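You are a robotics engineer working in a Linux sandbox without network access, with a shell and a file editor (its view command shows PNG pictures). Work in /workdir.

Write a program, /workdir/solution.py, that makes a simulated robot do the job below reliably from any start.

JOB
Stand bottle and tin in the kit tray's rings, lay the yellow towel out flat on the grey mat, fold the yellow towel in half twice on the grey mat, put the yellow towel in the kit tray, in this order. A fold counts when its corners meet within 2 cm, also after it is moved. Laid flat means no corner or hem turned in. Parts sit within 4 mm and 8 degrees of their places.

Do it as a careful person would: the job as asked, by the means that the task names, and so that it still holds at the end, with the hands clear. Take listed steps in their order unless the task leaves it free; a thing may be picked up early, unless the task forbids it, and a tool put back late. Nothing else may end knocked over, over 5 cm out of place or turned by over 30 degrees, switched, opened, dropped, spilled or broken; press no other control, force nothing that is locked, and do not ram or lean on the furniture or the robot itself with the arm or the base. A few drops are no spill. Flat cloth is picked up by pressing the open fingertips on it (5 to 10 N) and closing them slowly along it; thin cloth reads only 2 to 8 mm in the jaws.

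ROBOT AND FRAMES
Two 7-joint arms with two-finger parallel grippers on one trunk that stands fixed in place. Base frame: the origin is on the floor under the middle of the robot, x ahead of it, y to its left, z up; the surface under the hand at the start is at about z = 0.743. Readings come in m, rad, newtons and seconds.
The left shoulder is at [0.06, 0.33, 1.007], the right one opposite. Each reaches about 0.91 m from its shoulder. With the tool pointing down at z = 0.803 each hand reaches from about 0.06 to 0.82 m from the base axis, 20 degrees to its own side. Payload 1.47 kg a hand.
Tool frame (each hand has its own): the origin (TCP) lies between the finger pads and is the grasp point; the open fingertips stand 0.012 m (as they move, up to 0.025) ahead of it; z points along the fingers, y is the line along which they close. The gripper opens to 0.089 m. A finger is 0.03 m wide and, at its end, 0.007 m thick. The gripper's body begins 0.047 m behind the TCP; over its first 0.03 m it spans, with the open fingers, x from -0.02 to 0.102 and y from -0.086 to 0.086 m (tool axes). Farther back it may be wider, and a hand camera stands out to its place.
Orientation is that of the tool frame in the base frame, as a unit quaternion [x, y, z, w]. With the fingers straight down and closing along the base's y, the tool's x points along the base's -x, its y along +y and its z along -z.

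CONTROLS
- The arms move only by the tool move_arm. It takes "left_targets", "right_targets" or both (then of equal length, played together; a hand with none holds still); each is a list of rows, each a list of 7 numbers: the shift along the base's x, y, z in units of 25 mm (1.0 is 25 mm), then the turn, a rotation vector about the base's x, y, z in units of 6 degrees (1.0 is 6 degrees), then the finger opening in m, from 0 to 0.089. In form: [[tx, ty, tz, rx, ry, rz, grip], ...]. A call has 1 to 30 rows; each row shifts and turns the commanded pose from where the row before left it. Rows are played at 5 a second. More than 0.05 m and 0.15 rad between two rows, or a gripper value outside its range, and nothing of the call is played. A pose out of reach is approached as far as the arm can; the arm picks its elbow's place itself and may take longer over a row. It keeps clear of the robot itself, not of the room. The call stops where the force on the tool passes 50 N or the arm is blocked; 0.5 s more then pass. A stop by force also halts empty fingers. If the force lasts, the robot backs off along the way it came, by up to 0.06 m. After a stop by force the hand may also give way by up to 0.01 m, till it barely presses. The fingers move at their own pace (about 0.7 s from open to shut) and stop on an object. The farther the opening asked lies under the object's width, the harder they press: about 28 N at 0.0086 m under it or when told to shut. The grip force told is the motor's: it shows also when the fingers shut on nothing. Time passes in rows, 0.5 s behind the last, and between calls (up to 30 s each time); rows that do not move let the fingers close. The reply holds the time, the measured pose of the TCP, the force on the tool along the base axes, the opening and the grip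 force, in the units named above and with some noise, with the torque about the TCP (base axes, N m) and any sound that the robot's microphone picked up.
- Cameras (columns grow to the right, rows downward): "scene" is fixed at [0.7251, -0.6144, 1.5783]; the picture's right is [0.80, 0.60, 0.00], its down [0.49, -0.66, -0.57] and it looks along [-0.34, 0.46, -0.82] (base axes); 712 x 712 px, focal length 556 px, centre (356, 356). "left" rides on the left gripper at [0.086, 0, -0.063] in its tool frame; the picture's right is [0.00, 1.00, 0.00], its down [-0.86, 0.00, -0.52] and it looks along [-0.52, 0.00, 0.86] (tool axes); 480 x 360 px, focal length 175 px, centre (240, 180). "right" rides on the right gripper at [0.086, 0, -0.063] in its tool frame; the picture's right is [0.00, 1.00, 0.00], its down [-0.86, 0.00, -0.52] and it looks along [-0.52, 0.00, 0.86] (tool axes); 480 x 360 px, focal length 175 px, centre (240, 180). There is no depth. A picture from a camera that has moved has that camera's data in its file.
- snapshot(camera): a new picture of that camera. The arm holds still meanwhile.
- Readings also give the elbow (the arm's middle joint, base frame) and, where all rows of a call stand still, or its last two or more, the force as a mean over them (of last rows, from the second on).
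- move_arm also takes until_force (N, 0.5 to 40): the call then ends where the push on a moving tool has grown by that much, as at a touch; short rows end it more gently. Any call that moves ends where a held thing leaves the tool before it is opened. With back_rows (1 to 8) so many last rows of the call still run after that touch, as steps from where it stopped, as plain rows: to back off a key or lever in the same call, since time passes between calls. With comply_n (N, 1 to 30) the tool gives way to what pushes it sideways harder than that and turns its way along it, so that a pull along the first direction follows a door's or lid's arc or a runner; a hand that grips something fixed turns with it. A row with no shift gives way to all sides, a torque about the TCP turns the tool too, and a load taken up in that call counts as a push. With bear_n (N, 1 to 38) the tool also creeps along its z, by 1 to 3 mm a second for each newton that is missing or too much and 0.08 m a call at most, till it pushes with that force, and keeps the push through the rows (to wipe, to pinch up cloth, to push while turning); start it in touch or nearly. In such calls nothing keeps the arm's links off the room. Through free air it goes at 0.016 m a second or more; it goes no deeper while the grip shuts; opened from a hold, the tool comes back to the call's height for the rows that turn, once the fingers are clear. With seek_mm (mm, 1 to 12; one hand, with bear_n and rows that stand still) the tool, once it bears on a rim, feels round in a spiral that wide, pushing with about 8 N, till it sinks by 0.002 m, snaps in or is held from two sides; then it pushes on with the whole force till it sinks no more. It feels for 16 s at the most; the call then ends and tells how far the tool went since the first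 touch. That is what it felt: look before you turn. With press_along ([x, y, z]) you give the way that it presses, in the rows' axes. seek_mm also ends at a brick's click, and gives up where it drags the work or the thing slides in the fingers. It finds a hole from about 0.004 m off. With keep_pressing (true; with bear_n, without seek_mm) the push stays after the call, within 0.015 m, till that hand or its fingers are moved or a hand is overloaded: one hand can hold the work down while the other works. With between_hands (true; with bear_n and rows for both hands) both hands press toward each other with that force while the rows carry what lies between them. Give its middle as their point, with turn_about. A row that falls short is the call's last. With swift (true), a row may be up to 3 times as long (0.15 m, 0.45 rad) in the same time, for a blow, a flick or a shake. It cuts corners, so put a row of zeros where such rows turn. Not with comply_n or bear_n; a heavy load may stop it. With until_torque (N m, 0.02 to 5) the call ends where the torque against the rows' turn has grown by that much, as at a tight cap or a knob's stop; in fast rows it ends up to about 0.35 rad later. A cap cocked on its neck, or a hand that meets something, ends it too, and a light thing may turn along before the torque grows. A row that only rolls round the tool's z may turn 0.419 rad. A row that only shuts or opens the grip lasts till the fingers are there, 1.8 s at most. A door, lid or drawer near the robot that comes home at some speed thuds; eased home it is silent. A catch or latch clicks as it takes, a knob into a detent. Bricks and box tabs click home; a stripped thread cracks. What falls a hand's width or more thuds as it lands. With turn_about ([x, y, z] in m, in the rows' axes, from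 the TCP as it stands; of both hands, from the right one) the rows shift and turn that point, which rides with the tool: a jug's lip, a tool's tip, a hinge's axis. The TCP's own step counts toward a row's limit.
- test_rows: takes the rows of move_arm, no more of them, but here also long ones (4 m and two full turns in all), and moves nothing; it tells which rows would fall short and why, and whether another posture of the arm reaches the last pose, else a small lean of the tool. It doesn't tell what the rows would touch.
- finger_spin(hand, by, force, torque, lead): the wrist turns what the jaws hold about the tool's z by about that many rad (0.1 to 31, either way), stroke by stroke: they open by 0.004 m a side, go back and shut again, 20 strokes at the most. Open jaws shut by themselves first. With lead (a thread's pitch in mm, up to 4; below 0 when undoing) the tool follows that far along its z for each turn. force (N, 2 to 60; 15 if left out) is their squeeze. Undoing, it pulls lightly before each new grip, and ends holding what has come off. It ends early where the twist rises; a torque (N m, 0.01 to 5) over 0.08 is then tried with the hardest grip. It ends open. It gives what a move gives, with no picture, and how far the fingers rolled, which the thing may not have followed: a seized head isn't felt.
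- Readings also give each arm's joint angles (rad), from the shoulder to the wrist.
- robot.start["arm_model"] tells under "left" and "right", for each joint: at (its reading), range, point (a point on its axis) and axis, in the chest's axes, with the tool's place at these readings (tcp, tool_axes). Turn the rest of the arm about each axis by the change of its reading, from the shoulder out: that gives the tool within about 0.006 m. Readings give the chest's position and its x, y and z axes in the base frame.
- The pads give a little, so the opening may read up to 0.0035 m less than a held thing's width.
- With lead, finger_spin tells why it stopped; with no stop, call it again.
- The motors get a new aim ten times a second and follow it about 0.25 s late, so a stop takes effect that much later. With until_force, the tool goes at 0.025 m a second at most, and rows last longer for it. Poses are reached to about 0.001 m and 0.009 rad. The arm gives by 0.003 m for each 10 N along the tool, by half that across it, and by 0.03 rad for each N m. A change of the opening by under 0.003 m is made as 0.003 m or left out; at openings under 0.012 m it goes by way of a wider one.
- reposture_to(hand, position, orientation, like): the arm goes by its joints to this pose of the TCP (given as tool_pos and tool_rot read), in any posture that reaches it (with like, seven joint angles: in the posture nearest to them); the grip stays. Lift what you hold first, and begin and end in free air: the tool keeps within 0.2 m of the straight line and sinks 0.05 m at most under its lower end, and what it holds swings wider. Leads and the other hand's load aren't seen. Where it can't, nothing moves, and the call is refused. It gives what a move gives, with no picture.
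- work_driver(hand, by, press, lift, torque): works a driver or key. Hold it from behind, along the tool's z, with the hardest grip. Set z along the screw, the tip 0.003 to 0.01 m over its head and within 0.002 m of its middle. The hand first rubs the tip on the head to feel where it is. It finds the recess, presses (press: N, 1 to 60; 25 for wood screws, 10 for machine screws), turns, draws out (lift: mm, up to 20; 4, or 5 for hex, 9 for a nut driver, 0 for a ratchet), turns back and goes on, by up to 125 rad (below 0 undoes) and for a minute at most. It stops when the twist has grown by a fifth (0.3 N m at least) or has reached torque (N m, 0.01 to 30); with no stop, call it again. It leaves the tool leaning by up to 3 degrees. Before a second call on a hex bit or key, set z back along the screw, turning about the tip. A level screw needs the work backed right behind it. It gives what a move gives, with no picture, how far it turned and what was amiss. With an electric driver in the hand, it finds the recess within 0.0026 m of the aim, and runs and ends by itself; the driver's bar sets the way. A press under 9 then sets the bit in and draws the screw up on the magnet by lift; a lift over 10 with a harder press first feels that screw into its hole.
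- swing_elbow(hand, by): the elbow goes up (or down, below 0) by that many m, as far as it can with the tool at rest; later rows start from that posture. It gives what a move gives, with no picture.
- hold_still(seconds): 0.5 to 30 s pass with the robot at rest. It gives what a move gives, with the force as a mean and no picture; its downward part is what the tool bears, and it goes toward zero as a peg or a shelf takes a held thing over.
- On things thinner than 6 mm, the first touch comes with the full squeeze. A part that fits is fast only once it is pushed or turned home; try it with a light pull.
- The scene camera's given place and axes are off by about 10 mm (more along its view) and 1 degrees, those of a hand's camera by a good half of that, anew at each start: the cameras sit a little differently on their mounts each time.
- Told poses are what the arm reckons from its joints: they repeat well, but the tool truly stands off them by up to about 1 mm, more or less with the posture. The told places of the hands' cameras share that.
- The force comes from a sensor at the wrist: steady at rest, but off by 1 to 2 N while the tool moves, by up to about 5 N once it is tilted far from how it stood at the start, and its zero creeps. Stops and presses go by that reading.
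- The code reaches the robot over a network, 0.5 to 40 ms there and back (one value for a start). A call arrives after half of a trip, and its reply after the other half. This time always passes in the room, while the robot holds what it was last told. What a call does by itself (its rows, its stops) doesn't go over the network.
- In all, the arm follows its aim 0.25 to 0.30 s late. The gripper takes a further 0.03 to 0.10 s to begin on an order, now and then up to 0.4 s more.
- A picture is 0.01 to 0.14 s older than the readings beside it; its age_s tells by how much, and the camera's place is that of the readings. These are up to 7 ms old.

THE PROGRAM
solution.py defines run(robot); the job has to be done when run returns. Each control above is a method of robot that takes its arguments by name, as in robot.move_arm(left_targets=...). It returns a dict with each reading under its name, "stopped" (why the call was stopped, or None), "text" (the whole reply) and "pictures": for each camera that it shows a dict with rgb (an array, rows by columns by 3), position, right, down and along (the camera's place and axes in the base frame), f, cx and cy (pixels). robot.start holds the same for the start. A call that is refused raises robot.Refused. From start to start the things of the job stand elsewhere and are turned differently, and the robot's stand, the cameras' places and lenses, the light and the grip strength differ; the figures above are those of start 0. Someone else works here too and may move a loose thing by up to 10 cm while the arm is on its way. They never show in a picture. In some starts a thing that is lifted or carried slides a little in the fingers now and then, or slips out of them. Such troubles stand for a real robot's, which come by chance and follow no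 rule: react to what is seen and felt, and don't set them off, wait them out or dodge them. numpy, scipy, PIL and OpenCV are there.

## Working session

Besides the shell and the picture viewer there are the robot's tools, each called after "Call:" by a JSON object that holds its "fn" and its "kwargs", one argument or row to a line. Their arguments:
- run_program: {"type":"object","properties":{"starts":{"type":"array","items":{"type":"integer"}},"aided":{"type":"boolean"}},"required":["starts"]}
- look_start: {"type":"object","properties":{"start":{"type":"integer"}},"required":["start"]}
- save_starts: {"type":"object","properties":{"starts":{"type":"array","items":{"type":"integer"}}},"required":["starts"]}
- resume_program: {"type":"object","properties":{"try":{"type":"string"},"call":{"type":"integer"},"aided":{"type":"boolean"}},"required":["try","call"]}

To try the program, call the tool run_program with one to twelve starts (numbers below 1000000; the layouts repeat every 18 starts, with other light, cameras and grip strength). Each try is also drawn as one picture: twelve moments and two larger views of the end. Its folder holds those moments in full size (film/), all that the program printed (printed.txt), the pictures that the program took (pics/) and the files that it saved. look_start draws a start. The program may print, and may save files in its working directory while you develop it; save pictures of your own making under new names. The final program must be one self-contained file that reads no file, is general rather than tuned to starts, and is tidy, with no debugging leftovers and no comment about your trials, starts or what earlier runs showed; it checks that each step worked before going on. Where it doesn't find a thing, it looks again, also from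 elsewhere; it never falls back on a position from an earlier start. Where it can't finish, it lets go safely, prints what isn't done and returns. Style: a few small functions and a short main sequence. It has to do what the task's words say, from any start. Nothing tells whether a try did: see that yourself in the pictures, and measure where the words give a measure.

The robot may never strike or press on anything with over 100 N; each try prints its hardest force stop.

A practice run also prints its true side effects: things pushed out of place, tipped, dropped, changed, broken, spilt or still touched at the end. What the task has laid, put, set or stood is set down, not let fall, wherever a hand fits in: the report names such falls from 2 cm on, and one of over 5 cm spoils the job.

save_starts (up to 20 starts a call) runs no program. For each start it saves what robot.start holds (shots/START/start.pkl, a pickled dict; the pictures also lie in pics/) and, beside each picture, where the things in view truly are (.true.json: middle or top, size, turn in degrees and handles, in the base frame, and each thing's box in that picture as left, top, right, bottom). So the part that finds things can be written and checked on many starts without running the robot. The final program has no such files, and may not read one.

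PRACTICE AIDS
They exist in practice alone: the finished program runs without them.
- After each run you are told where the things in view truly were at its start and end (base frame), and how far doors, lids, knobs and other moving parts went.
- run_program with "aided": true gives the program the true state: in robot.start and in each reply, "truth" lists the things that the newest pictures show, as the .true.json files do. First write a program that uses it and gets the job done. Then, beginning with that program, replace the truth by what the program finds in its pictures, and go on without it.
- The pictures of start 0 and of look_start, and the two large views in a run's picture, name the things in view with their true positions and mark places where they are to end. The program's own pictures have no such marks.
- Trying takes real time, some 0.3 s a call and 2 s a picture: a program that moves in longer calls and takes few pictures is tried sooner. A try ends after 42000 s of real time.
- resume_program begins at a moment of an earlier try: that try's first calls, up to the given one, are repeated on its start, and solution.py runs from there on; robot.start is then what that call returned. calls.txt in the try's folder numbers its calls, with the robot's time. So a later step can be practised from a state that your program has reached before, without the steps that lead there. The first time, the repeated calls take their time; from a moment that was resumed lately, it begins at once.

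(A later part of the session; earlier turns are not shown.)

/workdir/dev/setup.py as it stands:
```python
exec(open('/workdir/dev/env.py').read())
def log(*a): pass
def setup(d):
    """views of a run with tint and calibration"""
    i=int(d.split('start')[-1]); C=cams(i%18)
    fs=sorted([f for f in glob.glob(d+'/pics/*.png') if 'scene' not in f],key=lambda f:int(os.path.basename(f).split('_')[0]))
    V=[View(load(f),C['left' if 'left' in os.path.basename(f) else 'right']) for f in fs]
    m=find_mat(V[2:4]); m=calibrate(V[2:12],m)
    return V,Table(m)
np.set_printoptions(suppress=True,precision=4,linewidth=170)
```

```bash
cd /workdir; cat src/e_towel.py
```

```text
# ---------------------------------------------------------------- holding the towel

def leaning(yaw, lean):
    """The yaw, pitch and roll that swing the fingertips by the lean along the base's x and y."""
    return yaw, *np.dot(lean, heading([yaw, yaw + 90]))


def tips_at(xy, z, angles, grip=None):
    return pose(np.array([*xy, z]) - turned(*angles).apply([0, 0, TIP]), *angles, grip)


def tips(hand, xy, z, yaw, grip=None, lean=(0, 0), way=None):
    """The waypoint that puts the fingertips at a place. Where the arm is too short for it, the hand leans
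    further, along the given way or else away from its shoulder."""
    out = np.asarray(xy) - SHOULDER[hand][:2]
    way = unit(out) if way is None else way * np.sign(way @ out)
    for more in range(0, 50, 2):
        angles = leaning(yaw, lean + more * way)
        if reaches(hand, [*xy, z], turned(*angles)):
            break
    return tips_at(xy, z, angles, grip)


def shifted(rig, hand, xy=(0, 0), z=0.0, grip=None):
    return pose(rig.pos(hand) + [*xy, z], grip=grip)


def has_cloth(rig, hands, layers=1):
    return all(rig.gap(h) > 0.0022 * layers - 0.0012 for h in hands)


def bearing_down(rig, ways, push, **options):
    return rig.move(ways, bear_n=push, press_along=[0, 0, -1], **options)


def touch_down(rig, spots, grip):
    """Presses both fingertips of each hand on the cloth. spots: hand -> (place, yaw)."""
    def at(z):
        return {h: [tips(h, xy, z, yaw, grip, way=heading(yaw))] for h, (xy, yaw) in spots.items()}

    if not rig.move(at(0.785), step=0.03):
        return False
    rig.move(at(0.747), until_force=6)
    bearing_down(rig, {h: [pose()] * 4 for h in spots}, 7)
    return True


def shutting(opening):
    return [pose(grip=g) for g in (*np.linspace(opening, 0.013, 4)[1:], 0, 0)]


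def pinch(rig, spots, opening=0.04):
    """Presses the open fingertips on the cloth and shuts them slowly; True if all the hands hold it."""
    for width in (opening, opening + 0.012):
        if not touch_down(rig, spots, width):
            return False
        bearing_down(rig, {h: shutting(width) for h in spots}, 7)
        log("pinch", [(h, rig.gap(h)) for h in spots])
        spots = {h: spot for h, spot in spots.items() if not has_cloth(rig, [h])}
        if not spots:
            return True
        rig.move({h: [shifted(rig, h, z=0.04)] for h in spots})
    return False


def withdraw(rig, *hands):
    """Opens the jaws a little and lifts the hands off the cloth."""
    rig.move({h: [pose(grip=0.03), shifted(rig, h, z=0.12)] for h in hands}, step=0.02)


class Hold:
    """Both hands holding the cloth, on a line that runs from the right hand to the left one."""

    def __init__(self, rig, splay=0):
        left, right = ((rig.pos(h) + rig.rot(h).apply([0, 0, TIP]))[:2] for h in HANDS)
        self.rig, self.splay = rig, splay
        self.middle, self.height, self.width = (left + right) / 2, MAT_Z, np.linalg.norm(left - right)
        self.line = nearest_turn(bearing(left - right), 90)
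        self.yaws = {h: 180 * round((rig.state(h)[3] - self.line) / 180) for h in HANDS}

    def carry(self, path, line=None, step=0.03):
        """Takes the middle of the line through places and heights."""
        self.line = self.line if line is None else line
        way, ways = heading(self.line + 90) if self.splay else None, {h: [] for h in HANDS}
        for self.middle, self.height in path:
            for h in HANDS:
                out = SIDE[h] * heading(self.line)
                ways[h].append(tips(h, self.middle + out * self.width / 2, self.height, self.yaws[h] + self.line,
                                    lean=-self.splay * out, way=way))
        self.rig.move(ways, step=step)

    def pull_taut(self):
        def tension():
            return (self.rig.force("right") - self.rig.force("left"))[:2] @ heading(self.line) / 2

        slack = tension()
        while self.width < 0.36 and tension() < slack + 1.0 and has_cloth(self.rig, HANDS):
            self.width += 0.006
            self.carry([(self.middle, self.height)])
        log("taut", self.width, tension() - slack)
        self.width -= 0.004

    def drape(self, end, way, line, run):
        """Lifts the cloth till it hangs doubled, and draws it out on the mat with the fold leading.
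        True if the hands held it to the end."""
        path = ((run, 0.17), (run - 0.02, 0.125), (run - 0.10, 0.06), (run - 0.15, 0.028), (0.02, 0.02), (0, 0.01))
        path = [(end - way * back, MAT_Z + height) for back, height in path]
        self.carry([(self.middle, 0.83), (self.middle, path[0][1])])
        self.carry(path[:1], line)
        log("gaps", self.rig.gap("left"), self.rig.gap("right"))
        self.carry(path[1:], step=0.025)
        log("gaps", self.rig.gap("left"), self.rig.gap("right"))
        return has_cloth(self.rig, HANDS)


# ---------------------------------------------------------------- laying the towel flat

def choose_corners(line, corners, crumpled):
    """The two neighbouring corners that are most surely true ones and can be reached, as hand -> (corner, its two hems),
    and whether they will lead away from the robot (1) or toward it (-1). The hem on the crumpled side is shunned."""
    choices = []
    for a in corners:
        for b in corners:
            hem, span = (b.run - a.run) % (len(line) * 0.001), np.linalg.norm(a.xy - b.xy)
            for first, second in (HANDS, HANDS[::-1]):
                choice = {first: (a.xy, *a.arms), second: (b.xy, *b.arms[::-1])}
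                askew = abs(nearest_turn(bearing(choice["left"][0] - choice["right"][0]), 90) - 90)
                far = max(distance(h, choice[h][0]) for h in HANDS)
                if span > 0.1 and hem < len(line) * 0.0005 and askew < 110 and far < 0.74:
                    forward = 1 if first == "right" else -1
                    doubt = a.doubt + b.doubt + abs(hem - 0.28) / 0.04 + askew / 90 + 4 * (forward == crumpled) - forward / 4
                    choices.append((doubt, choice, forward))
    return min(choices, key=lambda choice: choice[0], default=(0, None, 0))[1:]


def corner_again(rig, hand, corner, hem, side):
    """Looks anew at a corner that may have been moved; gives it with its two hems."""
    view = rig.look(hand)
    line, _ = outline_in(view, corner, MAT_Z)
    near = [] if line is None else [c for c in corners_of(view, line, MAT_Z) if np.linalg.norm(c.xy - corner) < 0.09]
    if not near:
        return corner, hem, side
    best = min(near, key=lambda c: c.doubt + np.linalg.norm(c.xy - corner) / 0.02)
    log("again", best.xy - corner, best.doubt)
    return best.xy, *best.arms[::1 if hem @ across(side) < 0 else -1]


def take_corners(rig, table, choice):
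    """Pinches one corner, draws it away to make room, and pinches the other. Gives the hold, or None."""
    chord = nearest_turn(bearing(choice["left"][0] - choice["right"][0]), 90)
    first, second = HANDS if chord < 90 else HANDS[::-1]
    yaw, apart = chord + 180 * (first == "left"), SIDE[first] * heading(chord)

    def spot(corner, hem, side):
        place = corner + 0.014 * hem + 0.033 * side
        place += table.axes[:, 0] * max(0, TABLE_EDGE + 0.015 - table.local(place)[0])
        return place, yaw + np.clip(nearest_turn(bearing(across(side)) - chord, 0, 180), -40, 40)

    (place, turn), (other, _) = spot(*choice[first]), spot(*choice[second])
    room = max(0, 0.225 - np.linalg.norm(place - other))
    waiting = np.maximum(other - (room + 0.04) * apart, [0.22, -1])
    rig.fly_both({first: tips(first, place, 0.88, turn, OPEN), second: tips(second, waiting, 0.88, yaw, OPEN)})
    if not pinch(rig, {first: (place, turn)}, 0.042):
        return None
    place = place + room * apart
    rig.go(first, tips(first, place, 0.775, yaw), step=0.02)
    rig.go(second, tips(second, choice[second][0] - 0.01 * apart, 0.86, yaw))
    other, turn = spot(*corner_again(rig, second, *choice[second]))
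    room = 0.21 - np.linalg.norm(place - other)
    if room > 0:
        rig.go(first, tips(first, place + room * apart, 0.775, yaw), step=0.02)
    return Hold(rig) if pinch(rig, {second: (other, turn)}, 0.042) else None


def shake_out(rig, table, choice, forward):
    """Takes the towel by two corners, lets it hang and draws it out over the mat; True if it was taken.
    The held hem ends tucked under."""
    hold = take_corners(rig, table, choice)
    if hold:
        path = ((-0.17, 0.294), (-0.15, 0.252), (0.03, 0.072), (0.105, 0.052), (0.145, 0.024), (0.17, 0.01))
        hold.carry([(hold.middle, 0.86), (hold.middle, 1.03)])
        hold.carry([(table.at(-0.08 * forward, 0), 1.04)], table.turn + 90)
        hold.pull_taut()
        hold.carry([(table.at(ahead * forward, 0), MAT_Z + height) for ahead, height in path], step=0.025)
    withdraw(rig, *HANDS)
    return hold is not None


def pull_out(rig, table, line):
    """Takes the towel with one hand near its far left end, clear of the tray's walls and the table's edge,
    lets it hang and lays it across the mat."""
    grid = Plan(line.mean(0), 0.4, 0.005).xy.reshape(-1, 2)
    inside = [cv2.pointPolygonTest(np.float32(line), tuple(xy), True) for xy in grid]
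    walls = abs(np.abs(grid - table.tray[:2]).max(1) - TRAY_SIZE / 2) - 0.015
    room = np.min([inside, walls, table.local(grid)[:, 0] - TABLE_EDGE], 0)
    place = grid[np.argmax(np.minimum(room, 0.028) + 0.01 * grid.sum(1))]
    hand = "left" if table.local(place)[1] > 0.1 else "right"
    side = SIDE[hand]
    yaw = outward(hand, place) - 150 * side
    rig.park(OTHER[hand])
    rig.fly(hand, tips(hand, place, 0.9, yaw, OPEN))
    if pinch(rig, {hand: (place, yaw)}):
        path = ((0.13, 1.08), (0.13, 1.02), (0.10, 0.97), (-0.05, 0.81), (-0.13, 0.76))
        rig.go(hand, tips(hand, place, 1.08, yaw), step=0.03)
        rig.go(hand, *[tips(hand, table.at(0, left * side), z, 15 * side) for left, z in path], step=0.03)
    withdraw(rig, hand)


def rub(rig, strokes, way, grip=0.013):
    """Presses the fingertips on the cloth and draws it along. strokes: hand -> (start, end).
    Leaning fingers would dig in, so a hand that pushes toward the end of its reach presses further back."""
    for hand, (start, end) in strokes.items():
        if way @ (end - SHOULDER[hand][:2]) > 0:
            strokes[hand] = np.array([start, end]) - way * max(0, 1.15 * (distance(hand, end) - UPRIGHT))
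    angles = {h: tips(h, max(ends, key=lambda xy: distance(h, xy)), 0.83,
                      nearest_turn(bearing(way) + 90, 180 + 90 * SIDE[h], 180))[3:6] for h, ends in strokes.items()}

    def at(z):
        return {h: tips_at(start, z, angles[h], grip) for h, (start, _) in strokes.items()}

    rig.fly_both(at(0.83))
    rig.move({h: [p] for h, p in at(0.765).items()}, step=0.03)
    rig.move({h: [p] for h, p in at(0.745).items()}, until_force=5)
    bearing_down(rig, {h: [pose()] * 4 for h in strokes}, 6)
    rig.move({h: [shifted(rig, h, z=-0.001), shifted(rig, h, end - start, -0.001)] for h, (start, end) in strokes.items()}, step=0.01)
    log("rubbed", [[rig.force(h)[2], np.linalg.norm(rig.pos(h)[:2] - strokes[h][1])] for h in strokes])
    rig.move({h: [shifted(rig, h, z=0.09)] for h in strokes}, step=0.03)


def draw_along(rig, table, sheet, forward, hem, inset=0.018):
    """Draws the towel by the corners of its far (1) or near (-1) hem till that is so far from the mat's middle.
    This unrolls the other hem."""
    left, right = sheet.corners[[2, 1] if forward > 0 else [3, 0]]
    way, along = forward * table.axes[:, 0], unit(left - right)
    half = min(np.linalg.norm(left - right) + 0.02, TOWEL) / 2
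    rub(rig, {h: (corner - SIDE[h] * 0.024 * along - inset * way, table.at(forward * (hem - inset), SIDE[h] * (half - 0.024)))
              for h, corner in zip(HANDS, (left, right))}, way)


def brush_corner(rig, sheet, k):
    """Sweeps outward just above a corner, which turns back a tip that is folded over."""
    hand, out = "left" if k > 1 else "right", unit(sheet.corners[k] - sheet.middle)
    start, yaw = sheet.corners[k] - 0.045 * out, nearest_turn(bearing(out) + 90, 180 * SIDE[hand], 180)
    angles = tips(hand, sheet.corners[k], 0.80, yaw)[3:6]
    rig.park(OTHER[hand])
    rig.fly(hand, tips_at(start, 0.80, angles, 0))
    rig.go(hand, tips_at(start, 0.76, angles), step=0.02)
    rig.go(hand, tips_at(start, 0.74, angles), until_force=2, step=0.004)
    rig.go(hand, shifted(rig, hand, z=0.003))
    rig.go(hand, shifted(rig, hand, 0.045 * out), until_force=5, step=0.005)
    rig.rise(hand, 0.83)


def lies_on_mat(table, sheet):
    return np.abs(table.local(sheet.corners)).max() < MAT_SIZE / 2 + 0.002


def spread(rig, table, near, crumpled):
    """Shakes the towel out and strokes it till it lies flat on the mat; gives its sides.
    A hem that stays tucked under is pushed off the mat, whose edge then catches it in the next stroke."""
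    rolled, misses, touches = False, 0, 0
    sides = (1, -1) if distance("left", table.at(0.13, 0.125)) < UPRIGHT else (1,)
    while rig.now["time_s"] < PATIENCE:
        view, line = see_towel(rig, table, near)
        mark(rig, "seen")
        sheet, near = Sheet(line), table.middle
        log("flat?", sheet.sides, sheet.flaw, (sheet.blunt * 1000).astype(int), table.local(sheet.middle), bearing(sheet.far - sheet.near), int(sheet.ragged[1] * 1e3), int(sheet.ragged[-1] * 1e3))
        square, pointed = sheet.sides.min() > TOWEL - 0.009 and sheet.flaw < 0.012, sheet.blunt.max() < 0.03
        if square and pointed and OPT.get("again"): square, touches, rolled, crumpled = False, 9, False, OPT["again"].pop(0)  #D
        if square and pointed and lies_on_mat(table, sheet):
            return sheet
        worse = max((1, -1), key=lambda side: sheet.ragged[side] + 0.004 * (side == crumpled))
        if rolled and crumpled in sides and sheet.size[0] > 0.235 and sheet.size[1] > 0.26 and sheet.flaw < 0.03:
            log("STROKE")
            draw_along(rig, table, sheet, -crumpled, 0.17)
            rolled = False
        elif square and pointed and touches < 4:
            log("CENTRE")
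            draw_along(rig, table, sheet, 1 if table.local(sheet.middle)[0] < 0 else -1, TOWEL / 2)
            touches += 1
        elif square and not pointed and touches == 1:
            log("BRUSH")
            brush_corner(rig, sheet, sheet.blunt.argmax())
            touches += 1
        elif worse in sides and sheet.size[0] > 0.27 and sheet.size[1] > 0.285 and sheet.flaw < 0.025 and touches < 2:
            log("PUSH", worse)
            draw_along(rig, table, sheet, worse, 0.203, 0.04)
            rolled, crumpled, touches = True, worse, touches + 1
        else:
            choice, forward = choose_corners(line, corners_of(view, line, MAT_Z), crumpled)
            if choice is None or misses == 2 or table.local(line)[:, 1].min() < -0.23 or is_neat(sheet, (2, 2), 0.025):
                log("PULL")
                pull_out(rig, table, line)
                rolled, misses, crumpled = False, 0, 1
            else:
                log("SHAKE", [choice[h][0] for h in HANDS], forward)
                rolled, crumpled = shake_out(rig, table, choice, forward), forward
                misses, touches = 0 if rolled else misses + 1, 0
    raise Trouble("the towel could not be laid flat and folded in time")


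# ---------------------------------------------------------------- folding and packing the towel

def fold_across(rig, table, sheet):
    """Lifts the flat towel by both ends of its middle line, so that it hangs doubled, and lays it down beside the tray."""
    line = bearing(sheet.left - sheet.right)
    spots = {h: (end - SIDE[h] * 0.014 * heading(line), line + 180 * (h == "left"))
             for h, end in zip(HANDS, (sheet.left, sheet.right))}
    fold = np.clip(max(table.tray[0] + TOWEL / 4, 0.47) - table.middle[0], 0, 0.12)
    rig.fly_both({h: tips(h, xy, 0.88, yaw, 0.04) for h, (xy, yaw) in spots.items()})
    held = pinch(rig, spots) and Hold(rig).drape(table.at(fold, 0), table.axes[:, 0], table.turn + 90, 0.18)
    withdraw(rig, *HANDS)
    return held


def hem_at(view, place, inward):
    """Where the towel's edge is, near a place."""
    places = place + np.linspace(-0.01, 0.01, 5)[:, None] * across(inward)
    offsets = edges(view, places, -inward[None], MAT_Z + 0.002, 0.01, yellowness)
    return place - inward * np.median(np.nan_to_num(offsets))


def fold_along(rig, table, sheet):
    """Lifts the doubled towel by its middle line. A pinch takes only the layer that it touches, so the left hand
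    first pushes the upper hem back a little and then tips its fingers' corners onto the lower one."""
    way, opening = across(unit(sheet.right - sheet.left)), 0.034

    def corner_at(hand, xy, z, lean):
        inward, (back, up) = SIDE[hand] * way, 0.0125 * heading(lean)
        return tips(hand, xy + back * inward, z + up, bearing(way) + 180 * (hand == "right"), opening, lean * inward, across(way))

    def touch(hand, xy, lean):
        rig.go(hand, corner_at(hand, xy, 0.76, lean), step=0.02)
        rig.go(hand, corner_at(hand, xy, 0.74, lean), until_force=3, step=0.004)

    rig.fly_both({"left": corner_at("left", sheet.near - 0.01 * way, 0.80, 0),
                  "right": corner_at("right", sheet.far + 0.03 * way, 0.84, 10)})
    hem = hem_at(rig.look("left"), sheet.near, way)
    corner = hem - 0.007 * way
    touch("left", corner, 0)
    for _ in range(3):
        short = (hem - corner) @ way + 0.0045
        log("short", short)
        if short < 0.001:
            break
        bearing_down(rig, {"left": [pose(), shifted(rig, "left", short * way)]}, 4, step=0.004)
        corner = (rig.pos("left") + rig.rot("left").apply([0.0125, 0, TIP]))[:2]
        hem = hem_at(rig.look("left"), corner, way)
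    bearing_down(rig, {"left": [corner_at("left", corner, rig.pos("left")[2] - TIP - 0.001, 20)]}, 4, step=0.015, turn=4)
    rig.go("right", corner_at("right", sheet.far + 0.005 * way, 0.79, 10))
    touch("right", hem_at(rig.look("right"), sheet.far, -way), 10)
    bearing_down(rig, {h: [pose()] * 3 + shutting(opening) for h in HANDS}, 7)
    log("pinch", rig.gap("left"), rig.gap("right"))
    rig.look("left"); rig.look("right")  #D
    end = table.at(table.local(sheet.middle)[0], -0.10)
    held = has_cloth(rig, HANDS, 2) and Hold(rig, 10).drape(end, -table.axes[:, 1], table.turn + 180, 0.24)
    withdraw(rig, *HANDS)
    return held


def nip(rig, fold, way):
    """Takes a small bite of a fold with the right hand, since a large one would shift the layers. The finger
    on the towel stays where it is while the other one closes in. Gives the place of the bite, or None."""
    yaw, lean, opening = bearing(way) + 90, 6 * way, 0.025
    for _ in range(3):
        rig.fly("right", tips("right", fold, 0.82, yaw, opening, lean))
        fold = hem_at(rig.look("right"), fold, way)
        inner = fold + BITE * way
        rig.go("right", tips("right", inner - way * opening / 2, 0.77, yaw, lean=lean), step=0.02)
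        rig.go("right", tips("right", inner - way * opening / 2, 0.742, yaw, lean=lean), until_force=2, step=0.004)
        rig.go("right", *[shifted(rig, "right", way * (opening - p[6]) / 2, 0, p[6]) for p in shutting(opening)])
        log("nip", rig.gap("right"), rig.pos("right"))
        rig.look("right")  #D
        if has_cloth(rig, ["right"], 2):
            return inner
        withdraw(rig, "right")
    return None


def drag_to_tray(rig, table, sheet):
    """Draws the towel by its second fold over the tray's wall, so that it never hangs free."""
    locate_tray(rig, table)
    way, along = unit(sheet.left - sheet.right), heading(table.tray[2] + 90)
    start, end = nip(rig, sheet.right, way), table.in_tray(0, BITE - TOWEL / 4)
    if start is not None:
        path = ((start - 0.01 * way, 0.77), (start - 0.05 * way, 0.795), (end + 0.17 * along, 0.795),
                (end + 0.05 * along, 0.79), (end + 0.02 * along, 0.765), (end, 0.753))
        rig.go("right", *[tips("right", xy, z, table.tray[2] + 180) for xy, z in path], step=0.02)
        withdraw(rig, "right")
    return start is not None


def pack_towel(rig, table):
    """Spreads, folds and packs the towel; after a step that went wrong, it is spread out again."""
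    near, crumpled = table.at(-0.05, 0.3), 0
    while True:
        sheet = spread(rig, table, near, crumpled)
        for step, halves in ((fold_across, (2, 1)), (fold_along, (2, 2)), (drag_to_tray, (2, 2))):
            log("=====", step.__name__)
            held = step(rig, table, sheet)
            near = table.tray[:2] if step is drag_to_tray else table.at(-0.04, -0.01)
            sheet = Sheet(see_towel(rig, table, near, MAT_Z + 0.004, 0.3)[1])
            mark(rig, "RESULT")
            log("neat?", sheet.sides, sheet.flaw, held)
            if OPT.get("fail") == step.__name__: held = not OPT.pop("fail")  #D
            if not (held and is_neat(sheet, halves)):
                break
        else:
            if np.abs(sheet.corners - table.tray[:2]).max() < TRAY_SIZE / 2:
                return
        near, crumpled = sheet.middle, 1


def set_down(rig):
    """Lowers what the hands still hold till it bears, and lets go."""
    hands = [h for h in HANDS if rig.grip[h] < rig.gap(h) - 0.001]
    if hands:
        rig.move({h: [pose([None, None, 0.77])] for h in hands}, until_force=4)
        rig.move({h: [pose(grip=OPEN), pose()] for h in hands})


def run(robot):
    rig = Rig(robot)
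    dev_start(robot)  #D
    steps = {"bottle and tin are not both in their rings": stand_in_rings,
             "the towel is not spread, folded and packed": pack_towel}
    try:
        table = survey(rig)
        dev_prepare(rig, table)  #D
        for undone, step in list(steps.items()):
            step(rig, table)
            del steps[undone]
    except (Trouble, robot.Refused) as trouble:
        log("TROUBLE", trouble)
        print(f"Stopped, as {trouble}:", "; ".join(steps))
        set_down(rig)
    for hand in HANDS:
        rig.park(hand)
```

```bash
cd /workdir; cat src/d_outline.py; cat dev/p5.py; cat dev/mk.sh; cat dev/sl2.sh; cat dev/final.py
```

```text
# ---------------------------------------------------------------- the towel's outline

TOWEL, BITE = 0.298, 0.016          # the towel's side; how much of its fold is taken to move it
Corner = namedtuple("Corner", "xy run arms doubt")


def outline_in(view, near, z):
    """The towel's outline, anticlockwise in steps of 1 mm, and whether all of it is in sight; or None."""
    plan = Plan(near, 0.8, 0.001)
    colours = view.colours(plan.xy, z)
    mask = cv2.morphologyEx(np.uint8(has(yellowness, colours * [1.04, 1.04, 0.96])), cv2.MORPH_CLOSE, np.ones((3, 3)))
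    rims = cv2.findContours(mask, cv2.RETR_EXTERNAL, cv2.CHAIN_APPROX_NONE)[0]
    rim = max(rims, key=cv2.contourArea, default=None)
    if rim is None or cv2.contourArea(rim) < 1500:
        return None, False
    cells = tuple(rim[:, 0, ::-1].T)
    whole = np.mean(ndimage.binary_dilation(np.isnan(colours[..., 0]), iterations=3, border_value=1)[cells]) < 0.005
    line = ndimage.gaussian_filter1d(plan.xy[cells], 1.5, axis=0, mode="wrap")
    run = np.cumsum(np.linalg.norm(line - np.roll(line, 1, 0), axis=1))
    line = np.stack([np.interp(np.arange(0, run[-1], 0.001), run, part, period=run[-1]) for part in line.T], 1)
    return line[::1 if cv2.contourArea(np.float32(line), True) > 0 else -1], whole


def corners_of(view, line, z):
    """The pointed places of an outline. A true corner is square, has straight hems and lies smooth."""
    back, on = np.roll(line, 22, 0) - line, np.roll(line, -22, 0) - line
    angle, corners = (bearing(back.T) - bearing(on.T)) % 360, []
    for i in np.flatnonzero((angle < 145) & (angle == ndimage.minimum_filter1d(angle, 31, mode="wrap"))):
        hems = [line[(i + way * np.arange(5, 36)) % len(line)] for way in (1, -1)]
        arms = np.array([unit(hem[16:26].mean(0) - hem[:8].mean(0)) for hem in hems])
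        bend = max(np.ptp(hem @ across(arm)) for hem, arm in zip(hems, arms))
        wedge = line[i] + np.moveaxis(np.mgrid[0.006:0.035:0.002, 0.006:0.035:0.002], 0, -1) @ arms
        shade = view.colours(wedge, z)[..., :2].sum(-1)
        rough = np.nan_to_num(np.std(shade) / np.mean(shade), nan=0.2)
        corners.append(Corner(line[i], i * 0.001, arms, abs(angle[i] - 95) / 12 + bend / 0.003 + rough / 0.08))
    return corners


class Sheet:
    """The four straight sides that fit an outline. Its corners run near right, far right, far left, near left.
    blunt: the length of outline within the last 5 mm of each corner. flaw: how far the outline strays from the sides."""

    def __init__(self, line):
        centre, _, angle = cv2.minAreaRect(np.float32(line))
        axes = heading(nearest_turn(angle, 0, 90) + np.array([0, 90]))
        local = (line - centre) @ axes
        half, sides = np.abs(local).max(0), []
        for k, sign in ((0, -1), (1, -1), (0, 1), (1, 1)):
            spots = np.linspace(-0.8, 0.8, 33) * half[1 - k]
            reach = [(sign * local[abs(local[:, 1 - k] - spot) < 0.002, k]).max() for spot in spots]
            slope, offset = siegelslopes(reach, spots)
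            sides.append([*(np.eye(2)[k] * sign - np.eye(2)[1 - k] * slope), offset])
        pairs = np.stack([sides, np.roll(sides, -1, 0)], 1)
        self.line = line
        self.corners = centre + np.linalg.solve(pairs[..., :2], pairs[..., 2:])[..., 0] @ axes.T
        self.middle = self.corners.mean(0)
        self.near, self.right, self.far, self.left = (self.corners + np.roll(self.corners, 1, 0)) / 2
        self.size = np.linalg.norm([self.far - self.near, self.left - self.right], axis=1)
        self.sides = np.linalg.norm(self.corners - np.roll(self.corners, 1, 0), axis=1)
        border = np.concatenate(np.linspace(self.corners, np.roll(self.corners, 1, 0), 60))
        reach = line @ np.transpose([unit(corner - self.middle) for corner in self.corners])
        self.blunt = 0.001 * np.sum(reach > reach.max(0) - 0.005, 0)
        ahead, aside = ((line - self.middle) @ heading(bearing(self.far - self.near) + np.array([0, 90]))).T
        inner = ahead[abs(aside) < self.size[1] / 2 - 0.006]
        self.ragged = {side: np.ptp(np.append(inner[side * inner > self.size[0] / 2 - 0.03], side * self.size[0] / 2)) for side in (1, -1)}
        self.flaw = max(KDTree(line).query(border)[0].max(), KDTree(border).query(line)[0].max())


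def is_neat(sheet, halves, slack=0.01):
    """Whether the outline is that of the towel halved so often each way, with no layer standing out."""
    return max(*np.abs(sheet.sides - TOWEL / np.tile(halves[::-1], 2)), sheet.flaw) < slack


def see_towel(rig, table, near, z=MAT_Z + 0.001, height=0.40):
    """Looks down on the towel, first where it is expected and then all over the table. Gives the view and outline."""
    places = [near] + [table.at(*place) for place in ((0, 0), (-0.05, 0.3), (-0.05, -0.3), (0.1, 0.45), (0.15, 0.15))]
    for place in places:
        for _ in range(3):
            hand = "left" if table.local(place)[1] > -0.04 else "right"
            rig.park(OTHER[hand])
            view = rig.look_from(hand, [place[0] - 0.02, place[1], z + height], -15)
            line, whole = outline_in(view, place, z)
            if line is None:
                break
            if whole:
                return view, line
            place, height = (line.min(0) + line.max(0)) / 2, min(height + 0.05, 0.48)
        else:
            return view, line
    raise Trouble("the towel was not found")


BASE=dict(limit=900, again=[1])
BY_START={}
#!/bin/bash
# mk.sh pN: dev build with the options of dev/pN.py
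cd /workdir; (cat src/[a-y]_*.py dev/dbg.py; python3 dev/plan.py $1) > solution.py; python3 -m py_compile solution.py; date
#!/bin/bash
# compact: sl2.sh run starts
r=$1; shift
for s in "$@"; do echo "== $s"; sed -n '/^@ seen/,$p' /workdir/runs/${r}_start$s/log.txt | sed -E "s/^rubbed \[\[(\S+) (\S+)\] \[(\S+) (\S+)\]\]/F\1,\3/" | grep -v "^taut\|^tray\|^gaps\|^again\|^short" | sed -E 's/^refused.*/REF/; s/.*would meet the other arm.*/MEET/; s/.*held thing left.*/LEFT/; s/.*arm is stretched.*/FAR/; s/^(SHAKE|LAY) .* (\S+)$/\1 \2/; s/^@ seen ([0-9]+)\S* \[\[.*\]\] /\n@\1 /; s/^@ RESULT ([0-9]+)\S* \[\[.*\]\] /\n  R@\1 /; s/^flat\? //; s/^pinch \[\[(left|right) (\S+)\]\]/p\2/;s/^pinch \[\[left (\S+)\] \[right (\S+)\]\]/p\1,\2/; s/===== //' | tr '\n' '\t' | sed 's/\t\t/\n/g; s/\t/ /g' | cut -c1-${W:-260}; echo; done
"""builds the final solution.py: src without the debug lines"""
import glob,re,sys
out=[]
for f in sorted(glob.glob('/workdir/src/[a-y]_*.py')):
    text=open(f).read().rstrip('\n')+'\n\n\n'
    out+=[l for l in text.split('\n')[:-1] if not (re.match(r'\s*(log|mark|note)\(',l) or l.endswith('#D'))]
s='\n'.join(out).rstrip('\n').replace('Refused as e:','Refused:')+'\n'
open(sys.argv[1] if len(sys.argv)>1 else '/workdir/solution.py','w').write(s)
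print([w for w in ('OPT','log(','mark(','truth','true_place') if w in s], len(s.split('\n')))
```

```bash
cd /workdir; dev/sl2.sh 099 67 | grep -v "^$" | cut -c1-220; grep -n "def unroll_corner" -A32 src_094/e_towel.py; grep -n "def touch_up" -A28 src_094/e_towel.py
```

```text
== 67
 @202 .33 .801 10:99 [.2571 .254 .12 .0931] .0664 [26 20 81 28] [-.0841 .2924] -37.6 50 64 SHAKE -1 p.006 p.0024
@269 .85 .759  [.3016 .2553 .2895 .2535] .0057 [21 18 20 17] [-.0582 -.0105] -.1262 5 2 SHAKE 1 p.0032 p.0024 FAR
@324 .88 .761  [.2996 .2686 .2976 .2544] .0056 [20 18 18 19] [.0557 .0095] -3.6 18 6 STROKE F4.5,5.3
@349 1. .762  [.2967 .2983 .2987 .2979] .0179 [20 19 41 19] [-.01 -.0018] -.1985 20 2 PUSH 1 F8.0,13.0
@375 .91 .772  [.3014 .2974 .2999 .2398] .0122 [20 19 26 19] [.0183 .0048] -5.8 54 4 STROKE F5.2,4.1
@400 1. .763  [.2969 .2974 .2991 .2978] .0135 [19 19 26 19] [-.0144 -.0031] -1.57 14 3 PUSH 1 F7.7,9.0 FAR
@425 .9 .774  [.3018 .2991 .3006 .2362] .0124 [21 20 32 19] [.0166 .007] -6.4 57 4 STROKE F7.4,4.8
@450 .99 .763  [.2937 .2981 .2999 .2947] .0141 [21 20 25 20] [-.0111 -.0022] -.9875 16 3 SHAKE -1 p.0036 p.0052
@506 .9 .763  [.2989 .2706 .2936 .2695] .0167 [19 19 26 17] [-.0499 .0022] -.5679 20 2 PUSH 1 F8.2,8.8
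@534 .83 .773  [.301 .2918 .3024 .2047] .0215 [20 19 13 21] [.0183 .0101] -7.2 55 6 STROKE F6.3,4.7
@559 .92 .762  [.296 .2702 .2992 .2676] .0099 [22 20 22 16] [-.0176 -.0018] -.3443 11 10 SHAKE -1 REF p.004 MEET MEET MEET
@587 .88 .765  [.2982 .2645 .2777 .2747] .0112 [24 27 21 18] [-.0154 -.0035] -1.183 20 10 SHAKE 1 p.0024 p.0036 FAR
@642 .88 .765  [.3005 .2706 .2857 .2593] .0159 [19 21 18 21] [.0538 .0099] -3.3 11 6 STROKE F5.2,5.1
@667 1. .759  [.2943 .3007 .3013 .2922] .0179 [21 18 27 19] [-.0092 -.0019] -.7011 18 3 PUSH 1 F8.4,7.9 FAR
@693 .92 .761  [.3012 .2909 .298 .2494] .0097 [21 21 27 18] [.0241 .0018] -3.1 49 5 STROKE F5.8,4.8
@718 1. .759  [.296 .2986 .2989 .2961] .0188 [20 18 29 19] [-.0107 -.0007] -.2784 20 2 PUSH 1 F7.2,9.3
@744 .91 .761  [.3009 .2808 .2955 .2539] .0202 [21 20 26 19] [.0189 .0055] -5.2 48 5 STROKE F6.3,3.9
@770 1. .759  [.2948 .296 .3003 .296] .0187 [22 19 30 19] [-.012 .] -.3917 20 2 SHAKE -1 p.0036 p.004
@824 .91 .759  [.3002 .2706 .2953 .2686] .0185 [19 20 28 18] [-.051 .0002] -.8058 25 4 SHAKE 1 p.004 p.0032 FAR
@882 .8 .769  [.2993 .2595 .2947 .2258] .0076 [22 15 18 21] [.0666 .0111] -6.2 25 4 STROKE F6.2,5.4 TROUBLE the watchdog ended it 
253:def unroll_corner(rig, sheet, k):
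254-    """Draws the towel away from a corner whose tip is folded under, pressing just inside that tip."""
255-    way = unit(sheet.middle - sheet.corners[k])
256-    starts = sheet.corners[k] + 0.022 * way, sheet.corners[k - 2] - 0.04 * way
257-    rub(rig, {h: (start, start + 0.03 * way) for h, start in zip(HANDS[::1 if k > 1 else -1], starts)}, way, 0)
258-
259-
260-def touch_up(rig, table, sheet, turn):
261-    """Draws the open towel back onto the mat, or else works on its bluntest corner."""
262-    if not lies_on_mat(table, sheet):
263-        log("CENTRE")
264-        draw_along(rig, table, sheet, 1 if table.local(sheet.middle)[0] < 0 else -1, TOWEL / 2)
265-    else:
266-        log("CORNER", turn)
267-        (unroll_corner if turn % 2 else brush_corner)(rig, sheet, sheet.blunt.argmax())
268-
269-
270-def lies_on_mat(table, sheet):
271-    return np.abs(table.local(sheet.corners)).max() < MAT_SIZE / 2 + 0.002
272-
273-
274-def spread(rig, table, near, crumpled):
275-    """Shakes the towel out and strokes it till it lies flat on the mat; gives its sides."""
276-    shaken, misses, touches = False, 0, 0
277-    while rig.now["time_s"] < PATIENCE:
278-        view, line = see_towel(rig, table, near)
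279-        mark(rig, "seen")
280-        sheet, near = Sheet(line), table.middle
281-        log("flat?", sheet.sides, sheet.flaw, (sheet.blunt * 1000).astype(int), table.local(sheet.middle), bearing(sheet.far - sheet.near))
282-        square = sheet.sides.min() > TOWEL - 0.009 and sheet.flaw < 0.02
283-        placed = lies_on_mat(table, sheet) and sheet.blunt.max() < 0.03
284-        if square and placed and sheet.flaw < 0.012:
285-            return sheet
260:def touch_up(rig, table, sheet, turn):
261-    """Draws the open towel back onto the mat, or else works on its bluntest corner."""
262-    if not lies_on_mat(table, sheet):
263-        log("CENTRE")
264-        draw_along(rig, table, sheet, 1 if table.local(sheet.middle)[0] < 0 else -1, TOWEL / 2)
265-    else:
266-        log("CORNER", turn)
267-        (unroll_corner if turn % 2 else brush_corner)(rig, sheet, sheet.blunt.argmax())
268-
269-
270-def lies_on_mat(table, sheet):
271-    return np.abs(table.local(sheet.corners)).max() < MAT_SIZE / 2 + 0.002
272-
273-
274-def spread(rig, table, near, crumpled):
275-    """Shakes the towel out and strokes it till it lies flat on the mat; gives its sides."""
276-    shaken, misses, touches = False, 0, 0
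277-    while rig.now["time_s"] < PATIENCE:
278-        view, line = see_towel(rig, table, near)
279-        mark(rig, "seen")
280-        sheet, near = Sheet(line), table.middle
281-        log("flat?", sheet.sides, sheet.flaw, (sheet.blunt * 1000).astype(int), table.local(sheet.middle), bearing(sheet.far - sheet.near))
282-        square = sheet.sides.min() > TOWEL - 0.009 and sheet.flaw < 0.02
283-        placed = lies_on_mat(table, sheet) and sheet.blunt.max() < 0.03
284-        if square and placed and sheet.flaw < 0.012:
285-            return sheet
286-        reached = crumpled > 0 or distance("left", table.at(0.13, 0.125)) < UPRIGHT
287-        if shaken and reached and sheet.size[0] > 0.235 and sheet.size[1] > 0.26 and sheet.flaw < 0.03:
288-            log("STROKE")
```

```bash
cd /workdir; cat dev/seen.py; ls runs/099_start67 | head -30; ls runs/099_start67/pics | wc -l; ls runs/099_start67/film; cat dev/dbg.py
```

```text
"""seen.py run_start[,..] cols width [slice]: top views of the towel (plan-rectified) at each look from high up after the survey"""
import sys
exec(open('/workdir/dev/setup.py').read())
ims=[]; cols,w=int(sys.argv[2]),int(sys.argv[3]); sl=eval('slice(%s)'%(sys.argv[4] if len(sys.argv)>4 else 'None'))
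for r in sys.argv[1].split(','):
    d=glob.glob(f'/workdir/runs/{r}')[0]; V,T=setup(d); out=[]
    for v in V[12:]:
        if v.eye[2]>1.03 and abs(v.axes[2,2]+np.cos(np.radians(16.2)))<0.01:
            line,whole=outline_in(v,v.eye[:2],MAT_Z)
            if line is None: continue
            c=(line.min(0)+line.max(0))/2; pl=Plan(c,0.38,0.38/w*0.9999)
            im=np.nan_to_num(v.colours(pl.xy,MAT_Z))[::-1,::-1].clip(0,255).astype(np.uint8).copy()
            cv2.putText(im,r.replace('start','')+' '+os.path.basename(v.picture['file'])[:5],(3,12),0,0.4,(255,0,255)); out.append(im)
    ims+=out[sl]
sheet(ims,cols)
calls.txt
film
film.png
log.txt
pics
printed.txt
solution.py
212
00_0s.png
01_67s.png
02_119s.png
03_166s.png
04_270s.png
05_350s.png
06_426s.png
07_534s.png
08_668s.png
09_745s.png
10_825s.png
11_912s.png


LOG = open("log.txt", "w")


def fmt(a):
    if isinstance(a, str): return a
    if isinstance(a, (list, tuple)): return "[" + " ".join(fmt(x) for x in a) + "]"
    if isinstance(a, np.ndarray): return fmt(a.tolist())
    if isinstance(a, (float, np.floating)): return f"{a:.4f}".rstrip("0").replace("0.", ".") if abs(a) < 1 else f"{a:.3f}".rstrip("0") if abs(a) < 2 else f"{a:.1f}"
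    return str(a)


def log(*a):
    print(*[fmt(x) for x in a], file=LOG, flush=True)


def note(rig):
    s = rig.now
    if s["time_s"] > OPT.get("limit", 1000) and not OPT.get("over"):
        OPT["over"] = 1; raise Trouble("the watchdog ended it")
    if s["time_s"] > OPT.get("limit", 1000) + 40: raise RuntimeError("watchdog")
    for l in s["text"].split("\n"):
        if "out of reach" in l: log("   !!", s["time_s"], l[:10], l[l.find(": row"):][:130])
    if s["stopped"] and "as much as was asked" not in s["stopped"]: log("   !! stop", s["time_s"], s["stopped"][:150])


def truth(rig, name):
    if "truth" not in rig.robot.start: return None
    for cam in ("scene", "right", "left"):
        for t in rig.robot.snapshot(camera=cam).get("truth", []):
            if name in t["name"]: return t


def true_place(rig, thing):
    ts = [t for t in rig.now.get("truth", []) if thing.name in t["name"]]
    t = truth(rig, thing.name)
    return t and ["true", t["centre"][:2], t["foot_top_z"][0], t["tilt"]]


def show(rig, tag="", hands=HANDS):
    s = rig.now
    log(tag, "t", s["time_s"], *[f"| {h[0]} {fmt(s[h+'_tool_pos'])} F{fmt(s[h+'_wrist_force'])} gap {s[h+'_finger_gap']} {s[h+'_finger_force']}" for h in hands])


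def mark(rig, tag):
    t = truth(rig, "yellow towel")
    if not t: return log("@", tag, rig.now["time_s"])
    c = np.array(t["own_corners"])
    pairs = " ".join(f"{i}{j}:{int(1000 * np.linalg.norm(c[i] - c[j]))}" for i in range(4) for j in range(i) if np.linalg.norm(c[i] - c[j]) < 0.1)
    log("@", tag, rig.now["time_s"], c, t["lies_open"], t["top_z"], pairs)


def pick_options(robot, **choices):
    rng = np.random.default_rng(int(abs(robot.start["left_tool_pos"][0] * 1e4 + robot.start["right_tool_pos"][1] * 1e7)) + SALT)
    for k, v in choices.items():
        o = v[rng.integers(len(v))]
        OPT.update(o if isinstance(o, dict) else {k: o})
    log("OPT", OPT)


OPT = {}
SALT = 0


def tray_truth(rig):
    t = truth(rig, "kit tray")
    return t and [t.get("top", t.get("centre")), t.get("yaw")]


def assign(robot, plan):
    """options by start, from a list of (left_tool_pos of the start, options)"""
    OPT.update(next((p[1] for p in plan if np.abs(np.array(p[0]) - [*robot.start["left_tool_pos"], *robot.start["right_tool_pos"]]).max() < 0.0006), BASE))
    log("OPT", OPT)


def dev_start(robot):
    if "BY_POSE" in globals() and BY_POSE: assign(robot, BY_POSE)
    else: OPT.update(BASE)
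    if OPT.get("things_only"): globals()["pack_towel"] = lambda rig, table: None


def dev_prepare(rig, table):
    """practice only: lays a thing on its side"""
    log("mat", table.middle, table.turn, tray_truth(rig))
    if OPT.get("lay"):
        name, spot, yaw, hand = OPT["lay"]
        thing = BOTTLE if name == "bottle" else TIN
        place = fetch(rig, table, BOTTLE, np.array([0.68, 0.22]), 0)
        if thing is TIN: place = fetch(rig, table, TIN, np.array([0.68, 0.22]), 0)
        rig.park(OTHER[hand])
        a = outward(hand, place)
        p0 = 10 if thing is TIN else 0
        if pick(rig, hand, thing, place, MAT_Z + thing.hold, (a if thing is BOTTLE else -100, p0)):
            g = (yaw, -55)
            rig.go(hand, holding(place, 0.85, (rig.state(hand)[3], 0)), holding(table.at(*spot), 0.85, (yaw, 0)), holding(table.at(*spot), 0.84, g))
            lower(rig, hand, table.at(*spot), MAT_Z + 0.02, g)
            rig.go(hand, pose(grip=OPEN), pose(), pose(), pose()); rig.rise(hand)
            log("LAID", true_place(rig, thing))
        if thing is TIN:
            stand_in_ring(rig, table, TIN, table.at(*spot)); globals()["stand_in_rings"] = lambda r, t: stand_in_ring(r, t, BOTTLE, t.at(*BOTTLE.spot))
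```

```bash
cd /workdir; python3 dev/seen.py 099_start67 5 380
```

```text
(no output)
```

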